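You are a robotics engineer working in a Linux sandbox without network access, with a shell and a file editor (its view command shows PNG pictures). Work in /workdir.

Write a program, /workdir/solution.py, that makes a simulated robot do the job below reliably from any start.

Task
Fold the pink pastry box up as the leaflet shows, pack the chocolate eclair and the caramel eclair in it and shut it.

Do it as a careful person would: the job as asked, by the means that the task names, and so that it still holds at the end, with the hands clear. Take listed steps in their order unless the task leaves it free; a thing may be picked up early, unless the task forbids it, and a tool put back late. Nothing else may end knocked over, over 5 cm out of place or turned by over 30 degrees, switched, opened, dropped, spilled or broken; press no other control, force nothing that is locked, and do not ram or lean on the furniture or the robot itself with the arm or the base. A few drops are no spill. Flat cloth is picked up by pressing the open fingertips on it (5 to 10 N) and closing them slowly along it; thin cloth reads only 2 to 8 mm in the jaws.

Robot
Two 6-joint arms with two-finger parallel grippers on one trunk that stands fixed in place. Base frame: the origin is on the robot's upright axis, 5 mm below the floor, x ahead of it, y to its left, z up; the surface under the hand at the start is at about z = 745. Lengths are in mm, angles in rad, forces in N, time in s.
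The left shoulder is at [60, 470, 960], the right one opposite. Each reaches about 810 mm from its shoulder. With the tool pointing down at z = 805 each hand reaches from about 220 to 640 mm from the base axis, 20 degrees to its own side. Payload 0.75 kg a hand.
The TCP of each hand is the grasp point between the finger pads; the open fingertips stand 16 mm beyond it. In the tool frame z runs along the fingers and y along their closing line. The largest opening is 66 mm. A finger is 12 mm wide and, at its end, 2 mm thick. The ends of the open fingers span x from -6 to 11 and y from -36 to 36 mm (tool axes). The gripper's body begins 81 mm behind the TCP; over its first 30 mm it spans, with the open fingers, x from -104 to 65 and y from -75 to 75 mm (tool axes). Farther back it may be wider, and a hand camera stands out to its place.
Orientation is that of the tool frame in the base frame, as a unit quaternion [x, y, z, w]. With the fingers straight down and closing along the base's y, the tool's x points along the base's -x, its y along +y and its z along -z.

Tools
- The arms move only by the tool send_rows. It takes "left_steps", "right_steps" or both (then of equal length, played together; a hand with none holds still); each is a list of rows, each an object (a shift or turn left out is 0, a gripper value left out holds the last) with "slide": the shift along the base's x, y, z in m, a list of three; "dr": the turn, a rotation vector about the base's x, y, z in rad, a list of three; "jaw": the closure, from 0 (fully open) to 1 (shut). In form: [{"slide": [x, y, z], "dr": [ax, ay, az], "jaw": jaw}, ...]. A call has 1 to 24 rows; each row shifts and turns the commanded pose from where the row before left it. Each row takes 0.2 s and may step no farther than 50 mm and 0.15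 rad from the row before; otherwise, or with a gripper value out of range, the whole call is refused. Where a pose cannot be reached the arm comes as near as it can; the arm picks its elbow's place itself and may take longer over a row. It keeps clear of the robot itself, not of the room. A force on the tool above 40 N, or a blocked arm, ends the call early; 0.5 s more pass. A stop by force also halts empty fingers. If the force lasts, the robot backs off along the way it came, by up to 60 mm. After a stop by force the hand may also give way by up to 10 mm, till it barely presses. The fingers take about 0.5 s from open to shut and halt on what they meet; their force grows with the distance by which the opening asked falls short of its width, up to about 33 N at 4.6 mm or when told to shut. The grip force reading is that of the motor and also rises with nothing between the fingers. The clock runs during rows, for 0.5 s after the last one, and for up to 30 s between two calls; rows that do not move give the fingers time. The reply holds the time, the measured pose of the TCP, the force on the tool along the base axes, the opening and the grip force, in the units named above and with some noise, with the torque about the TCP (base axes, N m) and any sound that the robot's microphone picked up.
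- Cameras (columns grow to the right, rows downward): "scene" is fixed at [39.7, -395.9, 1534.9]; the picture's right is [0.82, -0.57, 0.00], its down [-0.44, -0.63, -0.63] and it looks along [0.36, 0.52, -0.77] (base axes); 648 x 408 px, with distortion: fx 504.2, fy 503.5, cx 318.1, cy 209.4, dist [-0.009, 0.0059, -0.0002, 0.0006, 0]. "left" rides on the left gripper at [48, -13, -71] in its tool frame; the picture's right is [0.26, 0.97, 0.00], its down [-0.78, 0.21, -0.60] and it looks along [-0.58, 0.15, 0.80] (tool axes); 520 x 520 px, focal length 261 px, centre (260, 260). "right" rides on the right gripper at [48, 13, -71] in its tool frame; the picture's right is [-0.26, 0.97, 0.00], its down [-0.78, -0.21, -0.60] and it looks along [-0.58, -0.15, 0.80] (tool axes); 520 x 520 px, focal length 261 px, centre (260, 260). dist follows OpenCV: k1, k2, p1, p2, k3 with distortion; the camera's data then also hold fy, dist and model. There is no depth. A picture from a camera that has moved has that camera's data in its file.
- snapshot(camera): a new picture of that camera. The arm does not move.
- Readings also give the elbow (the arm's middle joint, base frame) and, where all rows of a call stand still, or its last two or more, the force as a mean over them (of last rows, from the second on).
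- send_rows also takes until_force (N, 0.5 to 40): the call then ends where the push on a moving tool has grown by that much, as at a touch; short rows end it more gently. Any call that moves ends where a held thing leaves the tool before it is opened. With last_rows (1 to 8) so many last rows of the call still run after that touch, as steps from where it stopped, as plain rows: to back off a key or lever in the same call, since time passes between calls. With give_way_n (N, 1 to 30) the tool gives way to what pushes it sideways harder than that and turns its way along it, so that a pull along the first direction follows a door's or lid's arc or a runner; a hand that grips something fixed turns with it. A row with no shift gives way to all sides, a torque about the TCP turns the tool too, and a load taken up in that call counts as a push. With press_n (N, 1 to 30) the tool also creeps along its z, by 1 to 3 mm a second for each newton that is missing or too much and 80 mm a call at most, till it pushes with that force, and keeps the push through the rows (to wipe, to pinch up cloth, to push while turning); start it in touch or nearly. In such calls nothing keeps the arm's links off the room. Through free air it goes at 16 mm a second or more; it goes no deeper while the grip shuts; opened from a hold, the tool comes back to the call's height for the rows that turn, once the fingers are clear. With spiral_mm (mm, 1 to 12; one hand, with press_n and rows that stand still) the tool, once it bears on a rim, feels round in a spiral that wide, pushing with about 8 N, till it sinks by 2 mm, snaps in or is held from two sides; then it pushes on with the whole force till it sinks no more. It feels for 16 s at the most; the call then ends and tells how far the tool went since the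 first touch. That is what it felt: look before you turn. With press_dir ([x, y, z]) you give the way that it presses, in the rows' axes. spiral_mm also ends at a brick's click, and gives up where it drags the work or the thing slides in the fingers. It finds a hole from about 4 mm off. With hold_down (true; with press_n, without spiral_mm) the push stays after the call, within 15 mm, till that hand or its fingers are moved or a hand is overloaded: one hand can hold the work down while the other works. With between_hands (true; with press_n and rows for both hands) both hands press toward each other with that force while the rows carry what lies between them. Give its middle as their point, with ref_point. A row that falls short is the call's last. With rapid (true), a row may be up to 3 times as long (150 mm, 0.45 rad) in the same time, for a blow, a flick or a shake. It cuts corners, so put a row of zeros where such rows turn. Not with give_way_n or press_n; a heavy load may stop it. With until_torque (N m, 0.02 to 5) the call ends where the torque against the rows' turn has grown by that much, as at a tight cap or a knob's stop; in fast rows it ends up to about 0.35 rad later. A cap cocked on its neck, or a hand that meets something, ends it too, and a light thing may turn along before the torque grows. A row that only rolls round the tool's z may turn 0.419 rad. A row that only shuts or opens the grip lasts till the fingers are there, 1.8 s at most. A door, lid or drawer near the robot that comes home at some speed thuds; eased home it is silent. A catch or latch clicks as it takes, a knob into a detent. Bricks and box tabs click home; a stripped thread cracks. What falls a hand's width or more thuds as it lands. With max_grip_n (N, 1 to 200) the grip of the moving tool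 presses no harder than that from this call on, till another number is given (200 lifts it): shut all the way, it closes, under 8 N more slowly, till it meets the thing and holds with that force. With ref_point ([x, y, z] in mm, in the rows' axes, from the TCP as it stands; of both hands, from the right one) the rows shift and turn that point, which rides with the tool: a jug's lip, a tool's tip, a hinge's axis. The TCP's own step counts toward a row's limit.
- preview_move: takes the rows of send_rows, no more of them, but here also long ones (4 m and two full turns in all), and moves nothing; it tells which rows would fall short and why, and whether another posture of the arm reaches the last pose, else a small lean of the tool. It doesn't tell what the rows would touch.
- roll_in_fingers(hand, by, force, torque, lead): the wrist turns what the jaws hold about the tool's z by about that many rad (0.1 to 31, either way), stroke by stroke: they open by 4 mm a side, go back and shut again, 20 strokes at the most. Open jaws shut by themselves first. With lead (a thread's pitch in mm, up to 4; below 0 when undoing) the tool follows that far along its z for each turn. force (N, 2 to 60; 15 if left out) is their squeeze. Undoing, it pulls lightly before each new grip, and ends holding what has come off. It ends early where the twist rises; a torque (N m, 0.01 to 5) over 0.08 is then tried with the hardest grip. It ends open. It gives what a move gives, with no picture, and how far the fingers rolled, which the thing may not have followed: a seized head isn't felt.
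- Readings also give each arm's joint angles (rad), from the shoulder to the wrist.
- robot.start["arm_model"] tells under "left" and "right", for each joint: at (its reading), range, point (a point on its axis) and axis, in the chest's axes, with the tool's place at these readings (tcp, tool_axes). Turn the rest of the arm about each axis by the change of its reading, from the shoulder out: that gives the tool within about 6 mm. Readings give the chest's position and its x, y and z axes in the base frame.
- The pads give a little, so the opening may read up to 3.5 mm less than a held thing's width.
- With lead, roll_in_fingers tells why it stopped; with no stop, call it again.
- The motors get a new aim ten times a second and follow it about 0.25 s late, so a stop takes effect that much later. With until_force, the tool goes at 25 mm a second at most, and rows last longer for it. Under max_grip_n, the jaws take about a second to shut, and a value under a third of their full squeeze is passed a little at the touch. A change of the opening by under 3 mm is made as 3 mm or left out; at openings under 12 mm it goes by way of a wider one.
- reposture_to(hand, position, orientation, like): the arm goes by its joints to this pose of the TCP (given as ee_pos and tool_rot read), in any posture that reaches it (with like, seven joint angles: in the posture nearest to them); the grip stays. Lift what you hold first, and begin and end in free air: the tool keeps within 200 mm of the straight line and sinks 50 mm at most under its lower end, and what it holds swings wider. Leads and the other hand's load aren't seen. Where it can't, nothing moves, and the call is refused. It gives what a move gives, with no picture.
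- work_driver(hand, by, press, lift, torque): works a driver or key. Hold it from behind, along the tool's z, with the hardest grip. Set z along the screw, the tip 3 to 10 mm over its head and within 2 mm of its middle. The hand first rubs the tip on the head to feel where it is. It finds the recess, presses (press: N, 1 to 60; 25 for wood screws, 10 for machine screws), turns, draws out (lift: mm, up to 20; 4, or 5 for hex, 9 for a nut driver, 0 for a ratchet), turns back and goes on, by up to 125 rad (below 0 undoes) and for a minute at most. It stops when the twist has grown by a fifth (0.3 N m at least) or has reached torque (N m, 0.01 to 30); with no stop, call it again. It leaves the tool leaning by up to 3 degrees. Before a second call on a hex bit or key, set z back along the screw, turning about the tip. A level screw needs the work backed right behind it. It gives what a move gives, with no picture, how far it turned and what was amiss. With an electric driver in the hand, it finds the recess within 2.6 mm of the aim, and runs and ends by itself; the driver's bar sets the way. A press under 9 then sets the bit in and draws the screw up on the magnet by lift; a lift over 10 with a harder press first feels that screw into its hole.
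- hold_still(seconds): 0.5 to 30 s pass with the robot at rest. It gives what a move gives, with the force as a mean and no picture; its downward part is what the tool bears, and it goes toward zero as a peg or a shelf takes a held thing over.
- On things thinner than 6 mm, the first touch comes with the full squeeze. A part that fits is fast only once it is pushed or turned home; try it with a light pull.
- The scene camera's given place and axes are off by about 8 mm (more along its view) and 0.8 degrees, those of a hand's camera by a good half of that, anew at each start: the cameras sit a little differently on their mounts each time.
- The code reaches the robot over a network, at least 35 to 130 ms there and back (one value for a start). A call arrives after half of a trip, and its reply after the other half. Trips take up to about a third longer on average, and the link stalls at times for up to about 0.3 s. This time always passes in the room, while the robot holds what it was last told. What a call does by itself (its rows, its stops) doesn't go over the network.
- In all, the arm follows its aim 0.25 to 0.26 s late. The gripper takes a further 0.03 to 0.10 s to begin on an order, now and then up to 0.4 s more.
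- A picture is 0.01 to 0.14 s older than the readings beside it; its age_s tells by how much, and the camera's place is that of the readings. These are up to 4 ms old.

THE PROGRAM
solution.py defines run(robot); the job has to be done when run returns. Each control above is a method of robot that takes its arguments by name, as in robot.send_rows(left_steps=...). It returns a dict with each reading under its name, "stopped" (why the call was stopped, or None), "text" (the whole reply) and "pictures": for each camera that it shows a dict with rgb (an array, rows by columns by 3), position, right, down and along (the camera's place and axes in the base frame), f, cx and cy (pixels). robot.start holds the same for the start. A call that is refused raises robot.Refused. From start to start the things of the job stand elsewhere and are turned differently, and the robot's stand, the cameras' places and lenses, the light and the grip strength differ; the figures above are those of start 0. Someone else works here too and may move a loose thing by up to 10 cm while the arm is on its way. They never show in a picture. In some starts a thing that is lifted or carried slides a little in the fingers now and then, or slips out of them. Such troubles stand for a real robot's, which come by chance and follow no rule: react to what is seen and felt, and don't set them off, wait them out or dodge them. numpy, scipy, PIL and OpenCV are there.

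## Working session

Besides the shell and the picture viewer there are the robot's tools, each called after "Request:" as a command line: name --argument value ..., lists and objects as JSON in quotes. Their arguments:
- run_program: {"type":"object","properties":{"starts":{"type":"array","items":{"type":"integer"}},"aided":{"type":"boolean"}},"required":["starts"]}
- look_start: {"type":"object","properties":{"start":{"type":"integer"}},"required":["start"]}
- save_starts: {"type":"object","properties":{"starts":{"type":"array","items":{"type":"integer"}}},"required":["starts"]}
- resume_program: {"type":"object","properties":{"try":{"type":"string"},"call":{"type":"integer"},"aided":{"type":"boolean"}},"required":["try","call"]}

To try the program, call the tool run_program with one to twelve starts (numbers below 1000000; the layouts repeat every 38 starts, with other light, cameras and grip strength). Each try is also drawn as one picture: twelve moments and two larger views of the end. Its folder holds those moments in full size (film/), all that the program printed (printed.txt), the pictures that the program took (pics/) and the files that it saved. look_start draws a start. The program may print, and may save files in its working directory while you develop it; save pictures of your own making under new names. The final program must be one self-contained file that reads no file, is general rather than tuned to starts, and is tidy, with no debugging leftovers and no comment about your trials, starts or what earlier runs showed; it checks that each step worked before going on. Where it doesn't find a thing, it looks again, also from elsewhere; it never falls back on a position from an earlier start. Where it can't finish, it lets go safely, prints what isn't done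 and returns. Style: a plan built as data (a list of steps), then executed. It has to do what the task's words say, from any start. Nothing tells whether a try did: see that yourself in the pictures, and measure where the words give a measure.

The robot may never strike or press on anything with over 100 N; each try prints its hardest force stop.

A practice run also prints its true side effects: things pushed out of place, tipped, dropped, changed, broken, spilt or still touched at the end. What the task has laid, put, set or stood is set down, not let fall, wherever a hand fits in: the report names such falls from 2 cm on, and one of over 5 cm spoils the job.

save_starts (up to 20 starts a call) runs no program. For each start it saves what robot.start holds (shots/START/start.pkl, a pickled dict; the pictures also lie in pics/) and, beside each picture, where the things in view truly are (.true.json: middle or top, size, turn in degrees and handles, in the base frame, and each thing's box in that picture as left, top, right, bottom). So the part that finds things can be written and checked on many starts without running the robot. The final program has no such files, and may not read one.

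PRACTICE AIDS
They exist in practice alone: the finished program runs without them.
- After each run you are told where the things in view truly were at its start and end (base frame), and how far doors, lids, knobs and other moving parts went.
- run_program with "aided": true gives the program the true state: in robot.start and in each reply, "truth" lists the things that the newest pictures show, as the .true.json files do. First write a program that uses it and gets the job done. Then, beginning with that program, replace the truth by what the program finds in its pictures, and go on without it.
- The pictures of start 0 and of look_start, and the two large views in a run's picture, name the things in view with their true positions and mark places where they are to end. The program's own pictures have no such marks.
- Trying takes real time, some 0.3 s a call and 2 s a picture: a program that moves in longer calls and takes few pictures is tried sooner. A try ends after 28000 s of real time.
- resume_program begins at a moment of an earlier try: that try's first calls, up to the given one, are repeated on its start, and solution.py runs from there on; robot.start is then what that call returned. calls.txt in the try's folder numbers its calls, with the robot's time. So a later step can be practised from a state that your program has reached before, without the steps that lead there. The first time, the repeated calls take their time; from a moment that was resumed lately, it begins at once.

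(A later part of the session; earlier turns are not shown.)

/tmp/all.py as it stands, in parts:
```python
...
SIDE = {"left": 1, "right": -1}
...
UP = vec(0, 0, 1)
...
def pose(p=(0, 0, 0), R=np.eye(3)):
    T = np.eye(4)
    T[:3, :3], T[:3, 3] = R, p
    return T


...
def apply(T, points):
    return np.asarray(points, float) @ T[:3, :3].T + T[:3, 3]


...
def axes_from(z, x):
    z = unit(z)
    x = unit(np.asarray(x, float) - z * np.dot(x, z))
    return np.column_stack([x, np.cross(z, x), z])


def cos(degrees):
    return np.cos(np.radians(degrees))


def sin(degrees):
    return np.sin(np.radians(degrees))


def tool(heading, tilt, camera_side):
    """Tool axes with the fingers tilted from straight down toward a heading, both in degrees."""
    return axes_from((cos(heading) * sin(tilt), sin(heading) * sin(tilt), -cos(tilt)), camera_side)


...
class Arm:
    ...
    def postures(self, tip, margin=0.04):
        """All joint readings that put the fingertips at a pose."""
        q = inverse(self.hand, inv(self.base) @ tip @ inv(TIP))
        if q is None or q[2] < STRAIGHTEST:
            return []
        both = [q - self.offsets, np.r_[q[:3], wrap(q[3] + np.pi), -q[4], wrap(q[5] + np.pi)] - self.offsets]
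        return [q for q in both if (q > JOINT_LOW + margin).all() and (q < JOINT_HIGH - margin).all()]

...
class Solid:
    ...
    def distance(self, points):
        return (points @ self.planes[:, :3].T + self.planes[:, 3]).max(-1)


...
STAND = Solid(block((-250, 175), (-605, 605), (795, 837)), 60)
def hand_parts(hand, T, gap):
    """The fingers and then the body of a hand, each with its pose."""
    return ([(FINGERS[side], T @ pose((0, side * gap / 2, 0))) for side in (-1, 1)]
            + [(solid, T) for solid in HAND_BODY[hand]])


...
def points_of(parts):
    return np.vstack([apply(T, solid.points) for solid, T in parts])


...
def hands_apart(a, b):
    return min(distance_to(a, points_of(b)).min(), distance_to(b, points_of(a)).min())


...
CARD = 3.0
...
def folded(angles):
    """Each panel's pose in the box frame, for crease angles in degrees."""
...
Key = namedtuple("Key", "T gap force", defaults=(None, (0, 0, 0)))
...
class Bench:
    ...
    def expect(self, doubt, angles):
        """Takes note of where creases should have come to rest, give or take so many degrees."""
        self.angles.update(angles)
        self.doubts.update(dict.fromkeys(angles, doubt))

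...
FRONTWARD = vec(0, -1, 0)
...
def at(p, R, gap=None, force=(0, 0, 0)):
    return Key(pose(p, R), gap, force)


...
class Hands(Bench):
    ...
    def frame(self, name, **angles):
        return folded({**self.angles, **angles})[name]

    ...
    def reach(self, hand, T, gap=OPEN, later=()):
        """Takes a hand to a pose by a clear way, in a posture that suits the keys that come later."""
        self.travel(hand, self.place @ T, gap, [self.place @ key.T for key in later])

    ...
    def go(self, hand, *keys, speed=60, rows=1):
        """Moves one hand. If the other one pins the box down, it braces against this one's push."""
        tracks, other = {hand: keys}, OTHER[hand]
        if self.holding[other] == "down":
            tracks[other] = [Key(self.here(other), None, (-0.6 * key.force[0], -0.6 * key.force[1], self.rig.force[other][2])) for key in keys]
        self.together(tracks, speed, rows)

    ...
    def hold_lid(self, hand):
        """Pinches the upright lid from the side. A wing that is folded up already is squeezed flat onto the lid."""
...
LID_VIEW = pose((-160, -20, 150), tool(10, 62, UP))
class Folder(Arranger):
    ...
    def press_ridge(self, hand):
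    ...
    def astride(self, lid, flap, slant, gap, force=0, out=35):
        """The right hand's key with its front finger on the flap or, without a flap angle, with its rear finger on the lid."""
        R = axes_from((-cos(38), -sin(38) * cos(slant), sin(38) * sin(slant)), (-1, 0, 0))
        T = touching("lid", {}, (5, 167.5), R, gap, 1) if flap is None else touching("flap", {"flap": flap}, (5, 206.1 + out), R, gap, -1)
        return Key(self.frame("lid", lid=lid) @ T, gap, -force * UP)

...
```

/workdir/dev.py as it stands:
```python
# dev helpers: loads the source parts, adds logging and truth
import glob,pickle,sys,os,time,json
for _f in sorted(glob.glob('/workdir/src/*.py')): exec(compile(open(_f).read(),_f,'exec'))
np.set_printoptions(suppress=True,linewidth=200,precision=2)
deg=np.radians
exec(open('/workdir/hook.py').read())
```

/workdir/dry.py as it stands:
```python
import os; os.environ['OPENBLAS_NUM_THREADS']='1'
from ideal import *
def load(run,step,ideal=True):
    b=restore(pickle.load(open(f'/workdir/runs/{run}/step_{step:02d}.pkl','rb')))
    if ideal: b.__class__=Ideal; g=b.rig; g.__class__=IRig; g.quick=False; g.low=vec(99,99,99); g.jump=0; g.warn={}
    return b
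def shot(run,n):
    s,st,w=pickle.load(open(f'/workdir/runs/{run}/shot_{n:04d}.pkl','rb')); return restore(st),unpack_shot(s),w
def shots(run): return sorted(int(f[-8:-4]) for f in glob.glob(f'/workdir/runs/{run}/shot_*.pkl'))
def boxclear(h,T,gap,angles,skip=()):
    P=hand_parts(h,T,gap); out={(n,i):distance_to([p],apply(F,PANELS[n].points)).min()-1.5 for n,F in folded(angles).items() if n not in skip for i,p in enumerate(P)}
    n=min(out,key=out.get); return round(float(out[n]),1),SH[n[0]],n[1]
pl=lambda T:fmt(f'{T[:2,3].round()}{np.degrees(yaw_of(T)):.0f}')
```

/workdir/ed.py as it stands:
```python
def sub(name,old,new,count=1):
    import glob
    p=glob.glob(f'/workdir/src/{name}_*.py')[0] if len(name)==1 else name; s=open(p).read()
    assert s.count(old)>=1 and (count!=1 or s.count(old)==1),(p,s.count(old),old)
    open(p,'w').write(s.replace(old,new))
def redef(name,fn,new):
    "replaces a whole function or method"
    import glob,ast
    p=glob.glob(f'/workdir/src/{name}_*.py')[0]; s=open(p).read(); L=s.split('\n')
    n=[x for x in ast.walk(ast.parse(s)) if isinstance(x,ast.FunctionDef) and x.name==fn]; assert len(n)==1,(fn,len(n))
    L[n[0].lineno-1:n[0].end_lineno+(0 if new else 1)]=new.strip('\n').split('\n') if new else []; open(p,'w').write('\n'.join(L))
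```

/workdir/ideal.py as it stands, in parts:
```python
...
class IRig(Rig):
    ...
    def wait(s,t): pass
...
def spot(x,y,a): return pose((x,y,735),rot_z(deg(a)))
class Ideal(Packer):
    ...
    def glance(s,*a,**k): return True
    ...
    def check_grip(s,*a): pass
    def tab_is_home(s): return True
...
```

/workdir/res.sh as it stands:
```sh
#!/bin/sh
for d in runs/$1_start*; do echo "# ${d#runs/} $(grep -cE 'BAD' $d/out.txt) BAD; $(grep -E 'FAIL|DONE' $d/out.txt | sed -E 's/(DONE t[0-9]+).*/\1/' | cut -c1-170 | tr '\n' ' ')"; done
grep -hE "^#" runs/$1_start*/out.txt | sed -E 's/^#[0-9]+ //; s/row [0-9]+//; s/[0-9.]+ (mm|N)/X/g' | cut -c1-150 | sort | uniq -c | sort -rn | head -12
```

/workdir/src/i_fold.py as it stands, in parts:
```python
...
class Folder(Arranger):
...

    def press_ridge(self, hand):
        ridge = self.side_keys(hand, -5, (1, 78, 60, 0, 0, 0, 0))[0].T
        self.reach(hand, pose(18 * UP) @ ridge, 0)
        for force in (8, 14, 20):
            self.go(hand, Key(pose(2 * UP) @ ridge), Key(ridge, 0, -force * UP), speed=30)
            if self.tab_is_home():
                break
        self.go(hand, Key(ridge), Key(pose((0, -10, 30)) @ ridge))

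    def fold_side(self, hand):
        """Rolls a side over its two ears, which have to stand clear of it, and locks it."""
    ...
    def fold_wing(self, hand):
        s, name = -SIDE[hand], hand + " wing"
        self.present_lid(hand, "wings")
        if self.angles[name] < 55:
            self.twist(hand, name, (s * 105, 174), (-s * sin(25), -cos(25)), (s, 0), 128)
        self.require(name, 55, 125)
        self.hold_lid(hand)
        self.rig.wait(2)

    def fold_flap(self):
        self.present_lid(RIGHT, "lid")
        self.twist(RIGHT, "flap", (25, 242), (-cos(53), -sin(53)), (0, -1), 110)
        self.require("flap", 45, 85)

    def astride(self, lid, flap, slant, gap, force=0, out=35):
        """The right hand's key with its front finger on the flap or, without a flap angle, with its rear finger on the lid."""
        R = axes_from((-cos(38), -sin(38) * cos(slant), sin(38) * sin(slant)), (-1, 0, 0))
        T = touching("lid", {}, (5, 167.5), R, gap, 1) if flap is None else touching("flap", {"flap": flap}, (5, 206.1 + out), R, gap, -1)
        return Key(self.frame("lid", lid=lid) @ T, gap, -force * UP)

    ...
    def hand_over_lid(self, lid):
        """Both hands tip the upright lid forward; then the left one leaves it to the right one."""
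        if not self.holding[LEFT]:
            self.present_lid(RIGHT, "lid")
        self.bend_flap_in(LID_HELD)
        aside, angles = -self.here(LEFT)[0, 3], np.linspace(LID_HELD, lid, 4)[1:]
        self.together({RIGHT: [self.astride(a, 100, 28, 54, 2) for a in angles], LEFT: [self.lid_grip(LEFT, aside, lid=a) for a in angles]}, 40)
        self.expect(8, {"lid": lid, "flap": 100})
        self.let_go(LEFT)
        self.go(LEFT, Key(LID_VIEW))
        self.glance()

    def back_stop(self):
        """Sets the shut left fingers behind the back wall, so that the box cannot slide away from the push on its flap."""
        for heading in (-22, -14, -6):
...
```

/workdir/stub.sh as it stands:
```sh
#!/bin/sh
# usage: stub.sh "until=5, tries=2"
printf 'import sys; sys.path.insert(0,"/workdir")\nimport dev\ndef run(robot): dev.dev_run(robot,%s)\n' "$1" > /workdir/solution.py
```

```bash
cd /workdir && python - <<'E'
from ed import *
redef('i','press_ridge','''    def press_ridge(self, hand):
        """Presses a side's top level, with the fingertips' width across it."""
        ridge = pose((-SIDE[hand] * 79, -5, 60), tool(90, 22, (SIDE[hand], 0, 0)))
        self.reach(hand, pose(18 * UP) @ ridge, 0)
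        for force in (14, 20):
            self.go(hand, Key(pose(2 * UP) @ ridge), Key(ridge, 0, -force * UP), speed=30)
            if self.tab_is_home():
                break
        self.go(hand, Key(ridge), Key(pose((0, -10, 30)) @ ridge))
''')
sub('i','''        self.hold_lid(hand)
        self.rig.wait(2)
''','''        self.hold_lid(hand)

    def square_wing(self, hand):
        """A wing that was held flat for long leans inward; the shut fingers push it out again."""
        def beside(angle):
            return at(apply(self.frame(name, **{name: angle}), (-SIDE[hand] * 108, 157, CARD + 6.5)), tool(90, 55, UP), 0)

        name = hand + " wing"
        self.reach(hand, beside(120).T @ pose((0, 0, -45)), 0, [beside(95)])
        self.go(hand, beside(120), beside(95), speed=40)
        self.go(hand, beside(115), Key(beside(115).T @ pose((0, 0, -45))))
        self.expect(5, {name: 95})
''')
sub('i','''        self.go(LEFT, Key(LID_VIEW))
        self.glance()
''','''        self.go(LEFT, Key(LID_VIEW))
        if self.glance():
            self.square_wing(LEFT)
            self.reach(LEFT, LID_VIEW, 0)
''')
E
cat mc.py; cat ideal.py | head -70
```

```text
# Monte Carlo of each stage's kinematic feasibility at its stations
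from dry import *
import collections
cals=[load(d.split('/')[1],6).rig.arms for d in sorted(glob.glob('runs/06[134]_*/step_06.pkl'))]
rng=np.random.default_rng(0); N=int(sys.argv[1])
for n in sys.argv[2:]:
    for st in STAGES[n.replace('back','flat')].stations:
        C=collections.Counter(); low=vec(99,99,99); J=[]
        for i in range(N):
            b=Ideal(spot(*(vec(*st)+rng.uniform(-1,1,3)*(10,10,4))),PH[n][1],True); b.rig.arms=cals[-1-i%len(cals)]; b.place[2,3]=rng.uniform(730,745)
            if n in('wings','lid'): b.locked=set(HANDS)
            try: PH[n][0](b)
            except Failure as e: C[' '.join([f'{f.name}:{f.lineno}' for f in traceback.extract_tb(e.__traceback__) if '/src/' in f.filename and f.name not in('go','together','travel')])+str(e)[3:9]]+=1
            low=np.minimum(low,b.rig.low); J.append(b.rig.jump)
        pr(n,st,low[1:].round(),np.median(J).round(2),dict(C)); sys.stdout.flush()
# kinematic dry run without robot or vision
from dev import *
class IRig(Rig):
    quick=True
    def joints(s,h): return s.aim[h] if h in s.aim else Rig.joints(s,h)
    def gap(s,h): return 30 if s.loads[h] else s.opening[h]
    def anchor(s,*a): pass
    def grip(s,h,g,n): s.opening[h]=g
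    def wait(s,t): pass
    def play(s,paths):
        n=len(next(iter(paths.values())))
        for i in range(n):
            for h,p in paths.items():
                s.jump=max(s.jump,np.abs(p[i][0]-s.aim[h]).max()); s.aim[h],s.opening[h],s.force[h]=p[i]
            if i%3==0 or i==n-1:
                P={h:hand_parts(h,s.goal(h),s.opening[h]) for h in HANDS}; body=np.vstack([points_of(P[h][2:]) for h in paths])
                c=vec(99 if s.quick else hands_apart(*P.values()),min(STAND.distance(body).min(),*(STAND.distance(points_of(hand_parts(h,forward(h,s.aim[h])@TIP,0))).min()+10 for h in paths)),body[:,2].min()-735)
                if c.min()<5 and not s.quick:
                    import traceback; w=' '.join(f'{f.name}:{f.lineno}' for f in traceback.extract_stack()[-7:-1] if f.name not in('go','together','trace','<module>','travel','swing','reach'))
                    s.warn[w]=np.minimum(s.warn.get(w,99),c).round()
                s.low=np.minimum(s.low,c)
    def travel(s,h,q,gap,*a):
        if not s.quick: return Rig.travel(s,h,q,gap,*a)
        s.aim[h]=q; s.play({h:[(q,gap,np.zeros(3))]})
START=pickle.load(open('/workdir/shots/36/start.pkl','rb'))
def spot(x,y,a): return pose((x,y,735),rot_z(deg(a)))
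class Ideal(Packer):
    def __init__(s,place,angles={},quick=True,**places):
        R=type('R',(),{'start':START}); super().__init__(R); g=s.rig=IRig(R); g.quick=True; g.low=vec(99,99,99); g.jump=0; g.warn={}
        s.place=place; s.angles.update(angles); s.places={**dict.fromkeys(('walls','packing','wings','lid'),place),**places}
        for h in HANDS: s.stand_by(h)
        g.quick=quick
    def glance(s,*a,**k): return True
    def peer(s,*a): return s.rig.quick or super().peer(*a)
    def check_grip(s,*a): pass
    def tab_is_home(s): return True
    def can_reach(s,h,T,gap): return Packer.can_reach(s,h,T,gap) if s.table else any(0.55<q[2]<2.75 for q in s.rig.arms[h].postures(T,0.15))
UPB={'back':85,'lid':-24}; ERECT={**UPB,'back':89,'front':89,**{f'{h} {n}':90 for h in HANDS for n in('front ear','back ear','outer','top','inner')}}
def walls(b):
    b.raise_front(); b.fold_ear(RIGHT,'back'); b.fold_ear(RIGHT,'front'); b.fold_ear(LEFT,'front'); b.fold_ear(LEFT,'back'); b.angles['back']=75; b.straighten_back(LEFT); b.fold_side(LEFT); b.fold_side(RIGHT)
def wings(b): b.fold_wing(LEFT); b.fold_wing(RIGHT); b.let_go(RIGHT)
def lid(b): b.fold_flap(); b.swing_lid(); b.press_lid()
PH={'back':(lambda b:b.raise_back(),{}),'walls':(walls,UPB),'wings':(wings,ERECT),'lid':(lid,{**ERECT,'left wing':100,'right wing':100,'lid':-10})}
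if __name__=='__main__':
    for n,p in(('back',(350,100,-80)),('walls',(395,50,-90)),('wings',(352,0,-90)),('lid',(378,0,-90))):
        b=Ideal(spot(*p),PH[n][1],False,walls=spot(395,50,-90)); t=time.time()
        try: PH[n][0](b)
        except Failure as e: import traceback; print(e,[f'{f.name}:{f.lineno}' for f in traceback.extract_tb(e.__traceback__)][1:-2])
        pr(n,b.rig.low,round(b.rig.jump,2),round(time.time()-t),b.rig.warn)
```

```bash
cd /workdir && (timeout 500 python mc.py 4 walls > a0.txt 2>&1 &); timeout 250 python ideal.py; timeout 250 python mc.py 12 lid; python - <<'E'
from dry import *
A={**ERECT,'lid':9,'flap':100,'left wing':95,'right wing':97}
for a in (120,95):
    T=pose(apply(folded({**A,'left wing':a})['left wing'],(-108,157,CARD+6.5)),tool(90,55,UP))
    print(a,T[:3,3].round(),boxclear(LEFT,T,0,{**A,'left wing':103 if a==120 else 95}),boxclear(LEFT,T,0,A,('left wing',)))
E
cat a0.txt
```

```text
back [37.74 30.33 11.62] 0.22 2 {}
walls [18.94 65.22 12.53] 0.23 5 {}
wings [36.55 97.9 32.61] 0.2 3 {}
lid [28.56 7.75 15.56] 0.23 4 {}
lid (382, 0, -92) [5 11] 0.23 {}
lid (388, 25, -97) [9 11] 0.24 {}
120 [-47.  18. 103.] (-4.9, 'flap', 1) (-4.9, 'flap', 1)
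95 [-61.  11. 102.] (-5.0, 'lw', 0) (2.1, 'flap', 1)
walls (395, 50, -90) [51 8] 0.23 {}
walls (395, 95, -92) [54 13] 0.24 {}
walls (400, 135, -94) [37 12] 0.24 {}
walls (395, 0, -88) [44 8] 0.24 {'fold_side:283 raise_side:232 run:206 trace:168 right': 1}
walls (378, 50, -90) [33 14] 0.24 {}
walls (378, 0, -90) [28 19] 0.24 {}
```

```bash
cd /workdir && python - <<'E'
from dry import *
A={**ERECT,'lid':9,'flap':100,'left wing':94,'right wing':97}
b=Ideal(spot(378,0,-92),A); b.place[2,3]=737
RH=hand_parts(RIGHT,b.astride(9,100,28,54).T,54)
for cam in (1,-1):
  for sx,sy in ((108,152),(104,146),(100,140)):
    for a in (40,48,56,64):
        T=folded(A)['left wing']@pose((-sx,sy,1.5),axes_from((sin(a),-cos(a),0),(0,cam,0)))
        B=T@pose((0,0,-32))
        print(cam,sx,sy,a,boxclear(LEFT,T,34,A,('left wing',)),boxclear(LEFT,B,34,A),'stand',STAND.distance(points_of(hand_parts(LEFT,b.place@B,34))).min().round(),'rh',hands_apart(hand_parts(LEFT,T,34),RH).round(),[q.round(1).tolist() for q in b.rig.arms[LEFT].postures(b.place@T)])
print([q.round(1).tolist() for q in b.rig.arms[LEFT].postures(b.place@LID_VIEW)])
E
```

```text
1 108 152 40 (-2.6, 'flap', 1) (7.9, 'flap', 1) stand 18.0 rh 28.0 [[1.2, 0.6, 1.7, -1.1, 0.9, -1.1], [1.2, 0.6, 1.7, 2.0, -0.9, 2.0]]
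1 108 152 48 (3.7, 'flap', 1) (14.3, 'flap', 1) stand 1.0 rh 32.0 [[1.2, 0.6, 1.7, -1.3, 0.9, -0.9], [1.2, 0.6, 1.7, 1.8, -0.9, 2.2]]
1 108 152 56 (9.9, 'flap', 1) (15.1, 'lw', 0) stand -4.0 rh 37.0 [[1.2, 0.7, 1.8, -1.5, 1.0, -0.8], [1.2, 0.7, 1.8, 1.7, -1.0, 2.4]]
1 108 152 64 (15.7, 'flap', 1) (15.5, 'lw', 0) stand 5.0 rh 41.0 [[1.3, 0.8, 1.8, -1.6, 1.2, -0.7], [1.3, 0.8, 1.8, 1.6, -1.2, 2.5]]
1 104 146 40 (-4.1, 'flap', 1) (6.1, 'flap', 1) stand 19.0 rh 25.0 [[1.2, 0.6, 1.7, -1.2, 0.9, -1.1], [1.2, 0.6, 1.7, 2.0, -0.9, 2.0]]
1 104 146 48 (3.2, 'flap', 1) (13.4, 'flap', 1) stand -1.0 rh 29.0 [[1.2, 0.6, 1.7, -1.3, 0.9, -0.9], [1.2, 0.6, 1.7, 1.8, -0.9, 2.2]]
1 104 146 56 (10.3, 'flap', 1) (14.5, 'lw', 1) stand 0.0 rh 34.0 [[1.2, 0.7, 1.7, -1.5, 1.0, -0.8], [1.2, 0.7, 1.7, 1.7, -1.0, 2.4]]
1 104 146 64 (17.2, 'flap', 1) (14.5, 'lw', 0) stand 9.0 rh 39.0 [[1.3, 0.8, 1.7, -1.6, 1.2, -0.7], [1.3, 0.8, 1.7, 1.5, -1.2, 2.5]]
1 100 140 40 (-6.0, 'flap', 1) (4.6, 'flap', 1) stand 16.0 rh 21.0 [[1.2, 0.6, 1.7, -1.2, 0.8, -1.1], [1.2, 0.6, 1.7, 2.0, -0.8, 2.0]]
1 100 140 48 (2.3, 'flap', 1) (12.9, 'flap', 1) stand 4.0 rh 25.0 [[1.2, 0.7, 1.7, -1.3, 0.9, -0.9], [1.2, 0.7, 1.7, 1.8, -0.9, 2.2]]
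1 100 140 56 (10.5, 'flap', 1) (14.4, 'lw', 0) stand 5.0 rh 30.0 [[1.2, 0.7, 1.7, -1.5, 1.0, -0.8], [1.2, 0.7, 1.7, 1.6, -1.0, 2.4]]
1 100 140 64 (18.4, 'flap', 1) (14.4, 'lw', 0) stand 15.0 rh 38.0 [[1.3, 0.8, 1.7, -1.6, 1.2, -0.6], [1.3, 0.8, 1.7, 1.5, -1.2, 2.5]]
-1 108 152 40 (-4.5, 'flap', 0) (7.3, 'flap', 0) stand 66.0 rh 26.0 [[1.2, 0.6, 1.7, -1.1, 0.9, 2.0], [1.2, 0.6, 1.7, 2.0, -0.9, -1.1]]
-1 108 152 48 (2.2, 'flap', 0) (14.0, 'flap', 0) stand 60.0 rh 31.0 [[1.2, 0.6, 1.7, -1.3, 0.9, 2.2], [1.2, 0.6, 1.7, 1.8, -0.9, -1.0]]
-1 108 152 56 (8.3, 'flap', 0) (15.1, 'lw', 0) stand 47.0 rh 35.0 [[1.2, 0.7, 1.8, -1.5, 1.0, 2.3], [1.2, 0.7, 1.8, 1.7, -1.0, -0.8]]
-1 108 152 64 (14.5, 'flap', 0) (15.6, 'lw', 0) stand 26.0 rh 39.0 [[1.3, 0.7, 1.8, -1.6, 1.2, 2.5], [1.3, 0.7, 1.8, 1.6, -1.2, -0.7]]
-1 104 146 40 (-6.3, 'flap', 0) (5.5, 'flap', 0) stand 71.0 rh 24.0 [[1.2, 0.6, 1.7, -1.1, 0.9, 2.0], [1.2, 0.6, 1.7, 2.0, -0.9, -1.1]]
-1 104 146 48 (1.0, 'flap', 0) (12.9, 'flap', 0) stand 65.0 rh 29.0 [[1.2, 0.6, 1.7, -1.3, 0.9, 2.2], [1.2, 0.6, 1.7, 1.8, -0.9, -0.9]]
-1 104 146 56 (8.5, 'flap', 0) (14.5, 'lw', 0) stand 42.0 rh 34.0 [[1.2, 0.7, 1.7, -1.5, 1.0, 2.4], [1.2, 0.7, 1.7, 1.7, -1.0, -0.8]]
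-1 104 146 64 (15.5, 'flap', 0) (14.5, 'lw', 1) stand 24.0 rh 39.0 [[1.3, 0.8, 1.7, -1.6, 1.2, 2.5], [1.3, 0.8, 1.7, 1.5, -1.2, -0.7]]
-1 100 140 40 (-8.1, 'flap', 0) (3.7, 'flap', 0) stand 76.0 rh 21.0 [[1.1, 0.6, 1.7, -1.2, 0.8, 2.0], [1.1, 0.6, 1.7, 2.0, -0.8, -1.1]]
-1 100 140 48 (0.2, 'flap', 0) (12.0, 'flap', 0) stand 61.0 rh 25.0 [[1.2, 0.7, 1.7, -1.3, 0.9, 2.2], [1.2, 0.7, 1.7, 1.8, -0.9, -0.9]]
-1 100 140 56 (8.4, 'flap', 0) (14.4, 'lw', 0) stand 42.0 rh 30.0 [[1.2, 0.7, 1.7, -1.5, 1.0, 2.4], [1.2, 0.7, 1.7, 1.6, -1.0, -0.8]]
-1 100 140 64 (16.6, 'flap', 0) (14.4, 'lw', 1) stand 19.0 rh 38.0 [[1.2, 0.8, 1.7, -1.6, 1.1, 2.5], [1.2, 0.8, 1.7, 1.5, -1.1, -0.7]]
[[0.4, 0.3, 2.3, 1.7, 0.9, 0.7], [0.4, 0.3, 2.3, -1.4, -0.9, -2.5]]
```

```bash
cd /workdir && python - <<'E'
from ed import *
redef('i','square_wing','''    def square_wing(self, hand):
        """A wing that was held flat for long leans inward; a pinch from the front, under the flap, sets it square."""
        s, name = -SIDE[hand], hand + " wing"
        T = self.frame(name, **{name: 94}) @ pose((s * 108, 152, CARD / 2), axes_from((-s * sin(56), -cos(56), 0), FRONTWARD))
        before = T @ pose((0, 0, -32))
        self.reach(hand, before, 34, [Key(T)])
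        self.go(hand, Key(T), Key(T, 0))
        self.expect(5, {name: 95})
        self.check_grip(hand, name)
        self.go(hand, Key(T, 34), Key(before))
''')
sub('i','''        if self.glance():
            self.square_wing(LEFT)
            self.reach(LEFT, LID_VIEW, 0)
''','''        self.glance()
        self.square_wing(LEFT)
        self.reach(LEFT, LID_VIEW)
        self.glance()
''')
E
python ideal.py | tail -1; python mc.py 12 lid; ./stub.sh "until=99,tries=3"; grep "== 13" runs/067_start20[034]/log.txt
```

```text
lid [35.18 19.65 15.56] 0.23 3 {}
lid (382, 0, -92) [18 11] 0.23 {}
lid (388, 25, -97) [14 11] 0.24 {}
runs/067_start200/log.txt:== 13 fold and lock the left side call 286 t559 at [404 136]-91
runs/067_start203/log.txt:== 13 fold and lock the left side call 263 t512 at [404 135]-91
runs/067_start204/log.txt:== 13 fold and lock the left side call 255 t488 at [402 132]-94
```

Request:
run_program --starts '[222,227,200,203]' --aided true

```text
start 222: the program ran to its end; ended at 1038 s after 574 calls; force stops 0; side effects: none; picture: runs/069_start222/film.png
truly, at the start (base frame, mm): pink pastry box middle [348.0, 245.0, 741.0], turned -118.0 degrees; chocolate eclair middle [305.0, -206.0, 757.0], turned -140.0 degrees; pink pastry box inside top [351.0, 243.0, 743.0], turned -118.0 degrees; caramel eclair middle [254.0, -150.0, 756.0], turned -136.0 degrees; pink pastry box left wall top middle [414.0, 370.0, 741.0], turned to -0.0 degrees (shut 90.0, open 0.0); pink pastry box left outer wall middle [400.0, 343.0, 741.0], turned to -0.0 degrees (shut 90.0, open 0.0); pink pastry box left inner wall middle [428.0, 397.0, 741.0], turned to -0.0 degrees (shut 90.0, open 0.0); pink pastry box left back ear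 middle [464.0, 299.0, 741.0], turned to 0.0 degrees (shut 90.0, open 0.0); pink pastry box right back ear middle [368.0, 118.0, 741.0], turned to 0.0 degrees (shut 90.0, open 0.0); pink pastry box right lid wing middle [443.0, 90.0, 741.0], turned to 0.0 degrees (shut 90.0, open 0.0); pink pastry box right inner wall middle [267.0, 93.0, 741.0], turned to -0.0 degrees (shut 90.0, open 0.0); pink pastry box left front ear middle [327.0, 372.0, 741.0], turned to -0.0 degrees (shut 90.0, open 0.0); white eclair tray middle [279.0, -178.0, 744.0], turned 132.0 degrees; pink pastry box right wall top middle [281.0, 120.0, 741.0], turned to -0.0 degrees (shut 90.0, open 0.0); pink pastry box left lid wing middle [529.0, 253.0, 741.0], turned to 0.0 degrees (shut 90.0, open 0.0); pink pastry box right outer wall middle [296.0, 147.0, 741.0], turned to -0.0 degrees (shut 90.0, open 0.0)
truly, at the end (base frame, mm): pink pastry box right wall top middle [387.0, -84.0, 796.0], turned to 90.2 degrees (shut 90.0, open 0.0); white eclair tray middle [284.0, -175.0, 744.0], turned 132.0 degrees; pink pastry box right outer wall middle [387.0, -87.0, 769.0], turned to 89.5 degrees (shut 90.0, open 0.0); pink pastry box right lid wing middle [389.0, -73.0, 774.0], turned to 97.9 degrees (shut 90.0, open 0.0); pink pastry box right inner wall middle [388.0, -80.0, 770.0], turned to 89.0 degrees (shut 90.0, open 0.0); pink pastry box lid middle [391.0, -4.0, 794.0], turned to 91.5 degrees (shut 90.0, open 0.0); pink pastry box left wall top middle [393.0, 77.0, 796.0], turned to 91.1 degrees (shut 90.0, open 0.0); pink pastry box front wall middle [338.0, -2.0, 769.0], turned to 89.3 degrees (shut 90.0, open 0.0); pink pastry box tuck flap middle [341.0, -2.0, 768.0], turned to 88.0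 degrees (shut 90.0, open 0.0); pink pastry box left outer wall middle [393.0, 80.0, 769.0], turned to 89.5 degrees (shut 90.0, open 0.0); pink pastry box left inner wall middle [393.0, 73.0, 770.0], turned to 88.1 degrees (shut 90.0, open 0.0); pink pastry box left lid wing middle [393.0, 67.0, 774.0], turned to 94.4 degrees (shut 90.0, open 0.0); pink pastry box back wall middle [441.0, -5.0, 769.0], turned to 91.2 degrees (shut 90.0, open 0.0)
truly, parts that move: pink pastry box left wall top turns from 90 (shut) to 0 (open) degrees: -0 at the start, -0.1 to 97.6 on the way, 91.1 at the end; pink pastry box left outer wall turns from 90 (shut) to 0 (open) degrees: -0 at the start, -0 to 90.6 on the way, 89.5 at the end; pink pastry box left inner wall turns from 90 (shut) to 0 (open) degrees: -0 at the start, -0 to 108.2 on the way, 88.1 at the end; pink pastry box left back ear turns from 90 (shut) to 0 (open) degrees: 0 at the start, -38.4 to 148.3 on the way, 89.4 at the end; pink pastry box right back ear turns from 90 (shut) to 0 (open) degrees: 0 at the start, -38.4 to 152 on the way, 89.4 at the end; pink pastry box right lid wing turns from 90 (shut) to 0 (open) degrees: 0 at the start, 0 to 172 on the way, 97.9 at the end; pink pastry box right inner wall turns from 90 (shut) to 0 (open) degrees: -0 at the start, -0 to 108.5 on the way, 89 at the end; pink pastry box left front ear turns from 90 (shut) to 0 (open) degrees: -0 at the start, -0 to 163.4 on the way, 89.4 at the end

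start 227: the program ran to its end; ended at 1089 s after 569 calls; force stops 1, the hardest at 40 N; side effects: none; picture: runs/069_start227/film.png
truly, at the start (base frame, mm): pink pastry box middle [422.0, 174.0, 736.0], turned -86.0 degrees; chocolate eclair middle [550.0, -98.0, 751.0], turned 154.0 degrees; pink pastry box inside top [426.0, 175.0, 737.0], turned -86.0 degrees; caramel eclair middle [580.0, -29.0, 751.0], turned 158.0 degrees; pink pastry box left front ear middle [337.0, 271.0, 736.0], turned to -0.0 degrees (shut 90.0, open 0.0); small cake middle [439.0, -863.0, 769.0], turned -88.0 degrees; pink pastry box front wall middle [344.0, 168.0, 736.0], turned to 0.0 degrees (shut 90.0, open 0.0); pink pastry box left outer wall middle [414.0, 285.0, 736.0], turned to -0.0 degrees (shut 90.0, open 0.0); pink pastry box left wall top middle [412.0, 316.0, 736.0], turned to -0.0 degrees (shut 90.0, open 0.0); cake pillar middle [605.0, -752.0, 799.0], turned -88.0 degrees; pink pastry box left inner wall middle [409.0, 346.0, 736.0], turned to -0.0 degrees (shut 90.0, open 0.0); pink pastry box left back ear middle [492.0, 282.0, 736.0], turned to 0.0 degrees (shut 90.0, open 0.0); pink pastry box back wall middle [501.0, 180.0, 736.0], turned to -0.0 degrees (shut 90.0, open 0.0); cake pillar middle [607.0, -802.0, 799.0], turned -88.0 degrees; pink pastry box right front ear middle [353.0, 67.0, 736.0], turned to -0.0 degrees (shut 90.0, open 0.0); pink pastry box right outer wall middle [431.0, 64.0, 736.0], turned to -0.0 degrees (shut 90.0, open 0.0)
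truly, at the end (base frame, mm): pink pastry box right wall top middle [393.0, -63.0, 791.0], turned to 89.1 degrees (shut 90.0, open 0.0); pink pastry box right outer wall middle [393.0, -66.0, 764.0], turned to 89.5 degrees (shut 90.0, open 0.0); pink pastry box left wall top middle [399.0, 97.0, 791.0], turned to 90.4 degrees (shut 90.0, open 0.0); pink pastry box right inner wall middle [393.0, -59.0, 764.0], turned to 90.1 degrees (shut 90.0, open 0.0); pink pastry box right lid wing middle [394.0, -52.0, 769.0], turned to 98.3 degrees (shut 90.0, open 0.0); pink pastry box left outer wall middle [399.0, 101.0, 764.0], turned to 89.5 degrees (shut 90.0, open 0.0); pink pastry box left lid wing middle [400.0, 87.0, 769.0], turned to 96.0 degrees (shut 90.0, open 0.0); pink pastry box lid middle [397.0, 17.0, 788.0], turned to 91.5 degrees (shut 90.0, open 0.0); pink pastry box front wall middle [344.0, 19.0, 763.0], turned to 89.2 degrees (shut 90.0, open 0.0); pink pastry box tuck flap middle [347.0, 19.0, 762.0], turned to 88.1 degrees (shut 90.0, open 0.0); pink pastry box back wall middle [447.0, 15.0, 763.0], turned to 91.2 degrees (shut 90.0, open 0.0); white eclair tray middle [572.0, -58.0, 738.0], turned 65.0 degrees
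truly, parts that move: pink pastry box left front ear turns from 90 (shut) to 0 (open) degrees: -0 at the start, -0 to 156.5 on the way, 89.4 at the end; pink pastry box front wall turns from 90 (shut) to 0 (open) degrees: 0 at the start, 0 to 90 on the way, 89.2 at the end; pink pastry box left outer wall turns from 90 (shut) to 0 (open) degrees: -0 at the start, -0 to 90.5 on the way, 89.5 at the end; pink pastry box left wall top turns from 90 (shut) to 0 (open) degrees: -0 at the start, -0 to 98.5 on the way, 90.4 at the end; pink pastry box left inner wall turns from 90 (shut) to 0 (open) degrees: -0 at the start, -0 to 108.6 on the way, 88.8 at the end; pink pastry box left back ear turns from 90 (shut) to 0 (open) degrees: 0 at the start, -50.7 to 153 on the way, 89.4 at the end; pink pastry box back wall turns from 90 (shut) to 0 (open) degrees: -0 at the start, -0 to 154.5 on the way, 91.2 at the end; pink pastry box right front ear turns from 90 (shut) to 0 (open) degrees: -0 at the start, -7.5 to 153.7 on the way, 89.4 at the end

start 200: the program ran to its end; ended at 983 s after 539 calls; force stops 0; side effects: none; picture: runs/069_start200/film.png
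truly, at the start (base frame, mm): pink pastry box middle [372.0, 142.0, 744.0], turned -129.0 degrees; chocolate eclair middle [352.0, -242.0, 760.0], turned 94.0 degrees; pink pastry box inside top [375.0, 139.0, 746.0], turned -129.0 degrees; caramel eclair middle [428.0, -234.0, 760.0], turned 98.0 degrees; white eclair tray middle [390.0, -238.0, 747.0], turned 6.0 degrees; pink pastry box right outer wall middle [302.0, 55.0, 744.0], turned to -0.0 degrees (shut 90.0, open 0.0); pink pastry box right front ear middle [247.0, 111.0, 744.0], turned to -0.0 degrees (shut 90.0, open 0.0); pink pastry box right wall top middle [282.0, 31.0, 744.0], turned to -0.0 degrees (shut 90.0, open 0.0); pink pastry box right inner wall middle [264.0, 8.0, 744.0], turned to -0.0 degrees (shut 90.0, open 0.0); pink pastry box right back ear middle [368.0, 13.0, 744.0], turned to 0.0 degrees (shut 90.0, open 0.0); pink pastry box front wall middle [311.0, 191.0, 744.0], turned to 0.0 degrees (shut 90.0, open 0.0); pink pastry box right lid wing middle [436.0, -29.0, 744.0], turned to 0.0 degrees (shut 90.0, open 0.0); pink pastry box back wall middle [433.0, 92.0, 744.0], turned to -0.0 degrees (shut 90.0, open 0.0); pink pastry box left front ear middle [376.0, 270.0, 744.0], turned to -0.0 degrees (shut 90.0, open 0.0); pink pastry box lid middle [493.0, 43.0, 744.0], turned to -0.0 degrees (shut 90.0, open 0.0); pink pastry box left outer wall middle [442.0, 228.0, 744.0], turned to -0.0 degrees (shut 90.0, open 0.0)
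truly, at the end (base frame, mm): pink pastry box right wall top middle [380.0, -78.0, 800.0], turned to 90.3 degrees (shut 90.0, open 0.0); white eclair tray middle [390.0, -238.0, 747.0], turned 6.0 degrees; pink pastry box right outer wall middle [380.0, -82.0, 772.0], turned to 89.5 degrees (shut 90.0, open 0.0); pink pastry box right lid wing middle [381.0, -67.0, 777.0], turned to 97.6 degrees (shut 90.0, open 0.0); pink pastry box right inner wall middle [380.0, -74.0, 773.0], turned to 88.9 degrees (shut 90.0, open 0.0); pink pastry box lid middle [383.0, 2.0, 797.0], turned to 91.5 degrees (shut 90.0, open 0.0); pink pastry box left wall top middle [385.0, 82.0, 800.0], turned to 89.3 degrees (shut 90.0, open 0.0); pink pastry box front wall middle [331.0, 4.0, 772.0], turned to 89.3 degrees (shut 90.0, open 0.0); pink pastry box tuck flap middle [334.0, 4.0, 771.0], turned to 88.1 degrees (shut 90.0, open 0.0); pink pastry box left outer wall middle [385.0, 85.0, 772.0], turned to 89.5 degrees (shut 90.0, open 0.0); pink pastry box left inner wall middle [385.0, 78.0, 773.0], turned to 90.0 degrees (shut 90.0, open 0.0); pink pastry box left lid wing middle [386.0, 72.0, 777.0], turned to 94.8 degrees (shut 90.0, open 0.0); pink pastry box back wall middle [433.0, 0.0, 772.0], turned to 91.2 degrees (shut 90.0, open 0.0)
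truly, parts that move: pink pastry box right outer wall turns from 90 (shut) to 0 (open) degrees: -0 at the start, -0 to 90.5 on the way, 89.5 at the end; pink pastry box right front ear turns from 90 (shut) to 0 (open) degrees: -0 at the start, -11.5 to 158.6 on the way, 89.4 at the end; pink pastry box right wall top turns from 90 (shut) to 0 (open) degrees: -0 at the start, -0 to 93 on the way, 90.3 at the end; pink pastry box right inner wall turns from 90 (shut) to 0 (open) degrees: -0 at the start, -0 to 109.8 on the way, 88.9 at the end; pink pastry box right back ear turns from 90 (shut) to 0 (open) degrees: 0 at the start, -32.6 to 147.1 on the way, 89.4 at the end; pink pastry box front wall turns from 90 (shut) to 0 (open) degrees: 0 at the start, 0 to 90 on the way, 89.3 at the end; pink pastry box right lid wing turns from 90 (shut) to 0 (open) degrees: 0 at the start, 0 to 172 on the way, 97.6 at the end; pink pastry box back wall turns from 90 (shut) to 0 (open) degrees: -0 at the start, -0 to 149.6 on the way, 91.2 at the end

start 203: the program ran to its end; ended at 970 s after 522 calls; force stops 0; side effects: none; picture: runs/069_start203/film.png
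truly, at the start (base frame, mm): pink pastry box middle [406.0, 127.0, 745.0], turned -123.0 degrees; chocolate eclair middle [344.0, -253.0, 760.0], turned 175.0 degrees; pink pastry box inside top [409.0, 125.0, 747.0], turned -123.0 degrees; caramel eclair middle [348.0, -177.0, 760.0], turned 179.0 degrees; pink pastry box front wall middle [339.0, 170.0, 745.0], turned to -0.0 degrees (shut 90.0, open 0.0); pink pastry box right front ear middle [285.0, 83.0, 745.0], turned to -0.0 degrees (shut 90.0, open 0.0); pink pastry box right outer wall middle [346.0, 34.0, 745.0], turned to -0.0 degrees (shut 90.0, open 0.0); pink pastry box right wall top middle [329.0, 8.0, 745.0], turned to -0.0 degrees (shut 90.0, open 0.0); pink pastry box left front ear middle [396.0, 255.0, 745.0], turned to -0.0 degrees (shut 90.0, open 0.0); pink pastry box right inner wall middle [313.0, -17.0, 745.0], turned to 0.0 degrees (shut 90.0, open 0.0); pink pastry box back wall middle [472.0, 84.0, 745.0], turned to -0.0 degrees (shut 90.0, open 0.0); pink pastry box right back ear middle [415.0, -1.0, 745.0], turned to 0.0 degrees (shut 90.0, open 0.0); pink pastry box left outer wall middle [466.0, 221.0, 745.0], turned to -0.0 degrees (shut 90.0, open 0.0); white eclair tray middle [346.0, -214.0, 748.0], turned 87.0 degrees; pink pastry box left wall top middle [482.0, 247.0, 745.0], turned to -0.0 degrees (shut 90.0, open 0.0); pink pastry box left back ear middle [526.0, 171.0, 745.0], turned to 0.0 degrees (shut 90.0, open 0.0)
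truly, at the end (base frame, mm): pink pastry box right wall top middle [371.0, -82.0, 800.0], turned to 89.5 degrees (shut 90.0, open 0.0); white eclair tray middle [346.0, -214.0, 748.0], turned 87.0 degrees; pink pastry box right outer wall middle [371.0, -85.0, 773.0], turned to 89.5 degrees (shut 90.0, open 0.0); pink pastry box right lid wing middle [372.0, -71.0, 778.0], turned to 97.8 degrees (shut 90.0, open 0.0); pink pastry box right inner wall middle [371.0, -78.0, 773.0], turned to 89.8 degrees (shut 90.0, open 0.0); pink pastry box lid middle [374.0, -2.0, 798.0], turned to 91.5 degrees (shut 90.0, open 0.0); pink pastry box left wall top middle [377.0, 78.0, 800.0], turned to 89.0 degrees (shut 90.0, open 0.0); pink pastry box front wall middle [322.0, 0.0, 772.0], turned to 89.3 degrees (shut 90.0, open 0.0); pink pastry box tuck flap middle [325.0, 0.0, 771.0], turned to 88.1 degrees (shut 90.0, open 0.0); pink pastry box left outer wall middle [377.0, 82.0, 773.0], turned to 89.5 degrees (shut 90.0, open 0.0); pink pastry box left inner wall middle [377.0, 74.0, 774.0], turned to 90.3 degrees (shut 90.0, open 0.0); pink pastry box left lid wing middle [377.0, 68.0, 778.0], turned to 95.4 degrees (shut 90.0, open 0.0); pink pastry box back wall middle [425.0, -4.0, 773.0], turned to 91.2 degrees (shut 90.0, open 0.0)
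truly, parts that move: pink pastry box front wall turns from 90 (shut) to 0 (open) degrees: -0 at the start, -0 to 90.1 on the way, 89.3 at the end; pink pastry box right front ear turns from 90 (shut) to 0 (open) degrees: -0 at the start, -5.3 to 161.4 on the way, 89.4 at the end; pink pastry box right outer wall turns from 90 (shut) to 0 (open) degrees: -0 at the start, -0 to 90.5 on the way, 89.5 at the end; pink pastry box right wall top turns from 90 (shut) to 0 (open) degrees: -0 at the start, -0 to 90.8 on the way, 89.5 at the end; pink pastry box left front ear turns from 90 (shut) to 0 (open) degrees: -0 at the start, -0.8 to 156.4 on the way, 89.4 at the end; pink pastry box right inner wall turns from 90 (shut) to 0 (open) degrees: 0 at the start, 0 to 109.6 on the way, 89.8 at the end; pink pastry box back wall turns from 90 (shut) to 0 (open) degrees: -0 at the start, -0.1 to 151.6 on the way, 91.2 at the end; pink pastry box right back ear turns from 90 (shut) to 0 (open) degrees: 0 at the start, -40.3 to 147.7 on the way, 89.4 at the end
```

```bash
cd /workdir && cp -r src old/src_069; ./res.sh 069; grep -n -B12 -A32 "^FAIL" runs/069_start227/log.txt | cut -c1-220; grep -h "square_wing" runs/069*/log.txt | grep -v travel | cut -c1-190 | sed 's/swing_lid:... hand_over_lid:...//' | head -16
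```

```text
# 069_start200 2 BAD; DONE t983 
# 069_start203 0 BAD; DONE t970 
# 069_start222 0 BAD; DONE t1038 
# 069_start227 0 BAD; FAIL Failure('stopped in row 11 (right hand): the force on the tool passed its limit at 40 N (the readings are from after the stop); the commanded pose is now the measure DONE t1089 
      7 fold_side:285 tuck_side:258 push_tab:241 heard : click
      3 raise_front:126 stopped : stopped in  (left hand): the held thing left the tool; the commanded pose is now the measured one
      1 make_room:110 move_tray:105 slide_tray:84 stopped : stopped in  (right hand): the force on the tool passed its limit at X (the readings are from after
      1 fold_side:285 tuck_side:258 push_tab:242 heard : click
      1 fold_flap:341 twist:308 look:192 peer:74 travel:62 travel:256 right hand out of reach, approached as far as the arm can :  (row 4: the arm can't take 
22-#40 t69 survey:110 stand_by:99 travel:62 travel:256 | r[371 -122 243] e[-0.8 0.5 -2.5] F[-5 4 1] g65.9
23-== 2 find the tray and the free part of the table call 44 t69 at [417 176]-86
24-#45 t77 map_table:230 locate_eclair:220 peer:74 travel:62 travel:256 | l[-125 -92 255] e[-0.6 1.7 -0.9] F[4 4 2] g65.9 r[336 -108 236] e[-0.1 1.5 -0.4] F[5 -5 -2] g65.9
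25-#48 t81 map_table:231 look_at_tray:200 peer:74 travel:62 travel:256 | r[227 40 206] e[-1.5 0.1 -1.2] F[9 -11 -4] g65.9
26-#50 t85 map_table:233 peer:74 travel:62 travel:256 | r[375 -47 224] e[-1.4 -1 -0.6] F[-5 7 1] g65.9
27-#52 t88 map_table:233 peer:74 travel:62 travel:256 | r[522 -227 206] e[-0.9 -0.3 -1.4] F[-3 5 2] g65.9
28-#54 t92 map_table:233 peer:74 travel:62 travel:256 | r[508 19 222] e[-0.4 -1.3 -2.8] F[1 -6 -1] g65.9
29-== 3 make room between the arms call 56 t92 at [417 176]-86
30-#57 t98 make_room:109 look_at_tray:200 peer:74 travel:62 travel:256 | r[258 26 207] e[-0.7 -1.1 -0.7] F[8 -8 -3] g65.9
31-#59 t102 make_room:110 move_tray:105 slide_tray:83 travel:62 travel:256 | r[321 87 48] e[0.4 0.5 -1.6] F[-1 3 3] g26.1
32-#60 t105 make_room:110 move_tray:105 slide_tray:84 | r[322 88 9] e[0.5 1.8 3.9] F[-1 4 1] g0.0
33-#60 make_room:110 move_tray:105 slide_tray:84 stopped : stopped in row 11 (right hand): the force on the tool passed its limit at 40 N (the readings are from after the stop); the commanded pose is now the measured one
34:FAIL Failure('stopped in row 11 (right hand): the force on the tool passed its limit at 40 N (the readings are from after the stop); the commanded pose is now the measured one') ['make_room:110', 'move_tray:105', 'sli
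35-#61 t106 recover:48 release:174 | r[323 87 9] e[1.5 -1 -0.2] F[-0 -1 -2] g0.0
36-#62 t108 recover:48 release:175 | l[-137 -92 324] e[0.9 1.3 0.7] F[1 1 -4] g65.9
37-#63 t109 recover:48 release:177 |
38-#64 t110 recover:48 release:174 | r[323 88 9] e[1.8 -0.1 0.1] F[-2 3 -4] g0.0
39-#65 t112 recover:48 release:175 | r[337 81 74] e[1.3 0.6 -2.6] F[-4 9 -3] g0.0
40-#66 t113 recover:48 release:177 |
41-look#69 recover:48 0s sh0.96 n386 moved[0 1]0 err[-2 -4]1
42-#70 t114 recover:48 withdraw:182 stand_by:99 travel:62 travel:234 anchor:81 |
43-#71 t116 recover:48 withdraw:182 stand_by:99 travel:62 travel:256 | l[-122 -86 255] e[-0.1 2.2 -2.3] F[0 -0 3] g65.9
44-#72 t117 recover:48 withdraw:182 stand_by:99 travel:62 travel:234 anchor:81 |
45-#73 t120 recover:48 withdraw:182 stand_by:99 travel:62 travel:256 | r[379 -129 254] e[2.2 -0.7 -3.8] F[-3 6 1] g65.9
46-look#76 recover:48 find_box_again:186 0s sh0.94 n556 moved[-0 -0]-0 err[-2 -4]1
47-recovery None
48-#77 t124 make_room:109 look_at_tray:200 peer:74 travel:62 travel:256 | r[259 25 207] e[1.1 -1.9 -0.6] F[7 -9 -2] g65.9
49-#79 t128 make_room:110 move_tray:105 slide_tray:83 travel:62 travel:256 | r[316 90 50] e[1.3 -0.1 0.1] F[-1 1 3] g26.1
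50-#80 t131 make_room:110 move_tray:105 slide_tray:84 | r[316 89 4] e[1.5 -1.4 -1] F[1 -2 -3] g3.1
51-#81 t132 make_room:110 move_tray:105 slide_tray:85 check_grip:81 |
52-#82 t136 make_room:110 move_tray:105 slide_tray:86 | r[449 28 5] e[-0.6 -0.9 -0.2] F[-3 7 0] g3.1
53-#83 t138 make_room:110 move_tray:105 slide_tray:87 | r[452 28 48] e[1.8 -1.1 -1.5] F[0 -2 -4] g19.9
54-#84 t141 make_room:110 move_tray:105 slide_tray:88 follow_tray:94 look_at_tray:200 peer:74 travel:62 travel:256 | r[374 -30 207] e[1 -0 -0.6] F[1 -0 -4] g65.5
55-== 4 slide the flat box between the arms call 86 t141 at [418 176]-85
56-#87 t145 slide_blank:182 withdraw:182 stand_by:99 travel:62 travel:256 | r[378 -126 255] e[1.4 1.6 -2.3] F[-4 6 3] g65.5
57-#88 t149 slide_blank:196 travel:62 travel:256 | l[-148 -1 18] e[1.6 -0.9 -2.2] F[1 1 3] g0.0
58-#89 t154 slide_blank:196 travel:62 travel:256 | r[151 1 21] e[1.4 0.8 0.1] F[7 -5 3] g0.0
59-#90 t157 slide_blank:197 | l[-121 -44 35] e[-0.2 -0.5 -0.5] F[2 2 -5] g0.0 r[177 -84 33] e[-0.4 -1.3 -2.2] F[-6 3 -5] g0.0 box[379 147 -90 0] d[26 -41]
60-#91 t161 slide_blank:200 withdraw:182 stand_by:99 travel:62 travel:256 | l[-140 -50 259] e[1.4 -0.4 1.8] F[1 1 -4] g65.9
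61-#92 t165 slide_blank:200 withdraw:182 stand_by:99 travel:62 travel:256 | r[357 -33 256] e[-1.5 -1.3 -1.5] F[-5 4 -0] g65.9
62-look#95 slide_blank:201 look:186 0s sh0.96 n587 moved[-2 10]2 err[-1 -5]-0
63-#96 t170 slide_blank:196 travel:62 travel:256 | l[-152 0 22] e[-2.2 0.3 1.2] F[1 0 3] g0.0
64-#97 t174 slide_blank:196 travel:62 travel:256 | r[152 -0 20] e[1.9 -0.2 -0.7] F[7 -3 3] g0.0
65-#98 t178 slide_blank:197 | l[-79 -28 35] e[0 -0.1 -0.6] F[3 3 -5] g0.0 r[220 -41 34] e[-1 -1.6 -1.5] F[-4 3 -5] g0.0 box[354 82 -91 0] d[66 -20]
66-#99 t182 slide_blank:200 withdraw:182 stand_by:99 travel:62 travel:256 | l[-203 -32 259] e[-1.1 -0.5 1.4] F[1 0 -4] g65.9
#503 t919  square_wing:334 | l[-70 10 96] e[-0.9 0.8 0] F[-6 -3 2] g1.9 lw=95
#504 t920  square_wing:336 check_grip:81 |
#505 t922  square_wing:337 | l[-68 -18 110] e[-0.7 1.5 -0.2] F[7 3 -5] g33.0
#486 t900  square_wing:334 | l[-69 9 95] e[0.1 -0 -0.6] F[-7 -3 4] g2.1 lw=96 flap=103
#487 t902  square_wing:336 check_grip:81 |
#488 t904  square_wing:337 | l[-67 -20 108] e[0.4 0.1 -1.5] F[6 3 -4] g32.9
#529 t955  square_wing:334 | l[-69 10 97] e[0.2 0.6 0.9] F[-6 -3 2] g1.8 lw=94
#530 t956  square_wing:336 check_grip:81 |
#531 t959  square_wing:337 | l[-69 -19 111] e[-1.3 0.9 1.2] F[5 2 -4] g32.6
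#524 t1000  square_wing:334 | l[-69 9 94] e[0.6 0.1 -2.5] F[-1 -1 2] g2.0 lw=96
#525 t1001  square_wing:336 check_grip:81 |
#526 t1003  square_wing:337 | l[-68 -21 107] e[-0.3 -1.2 -3] F[5 3 -4] g32.8
```

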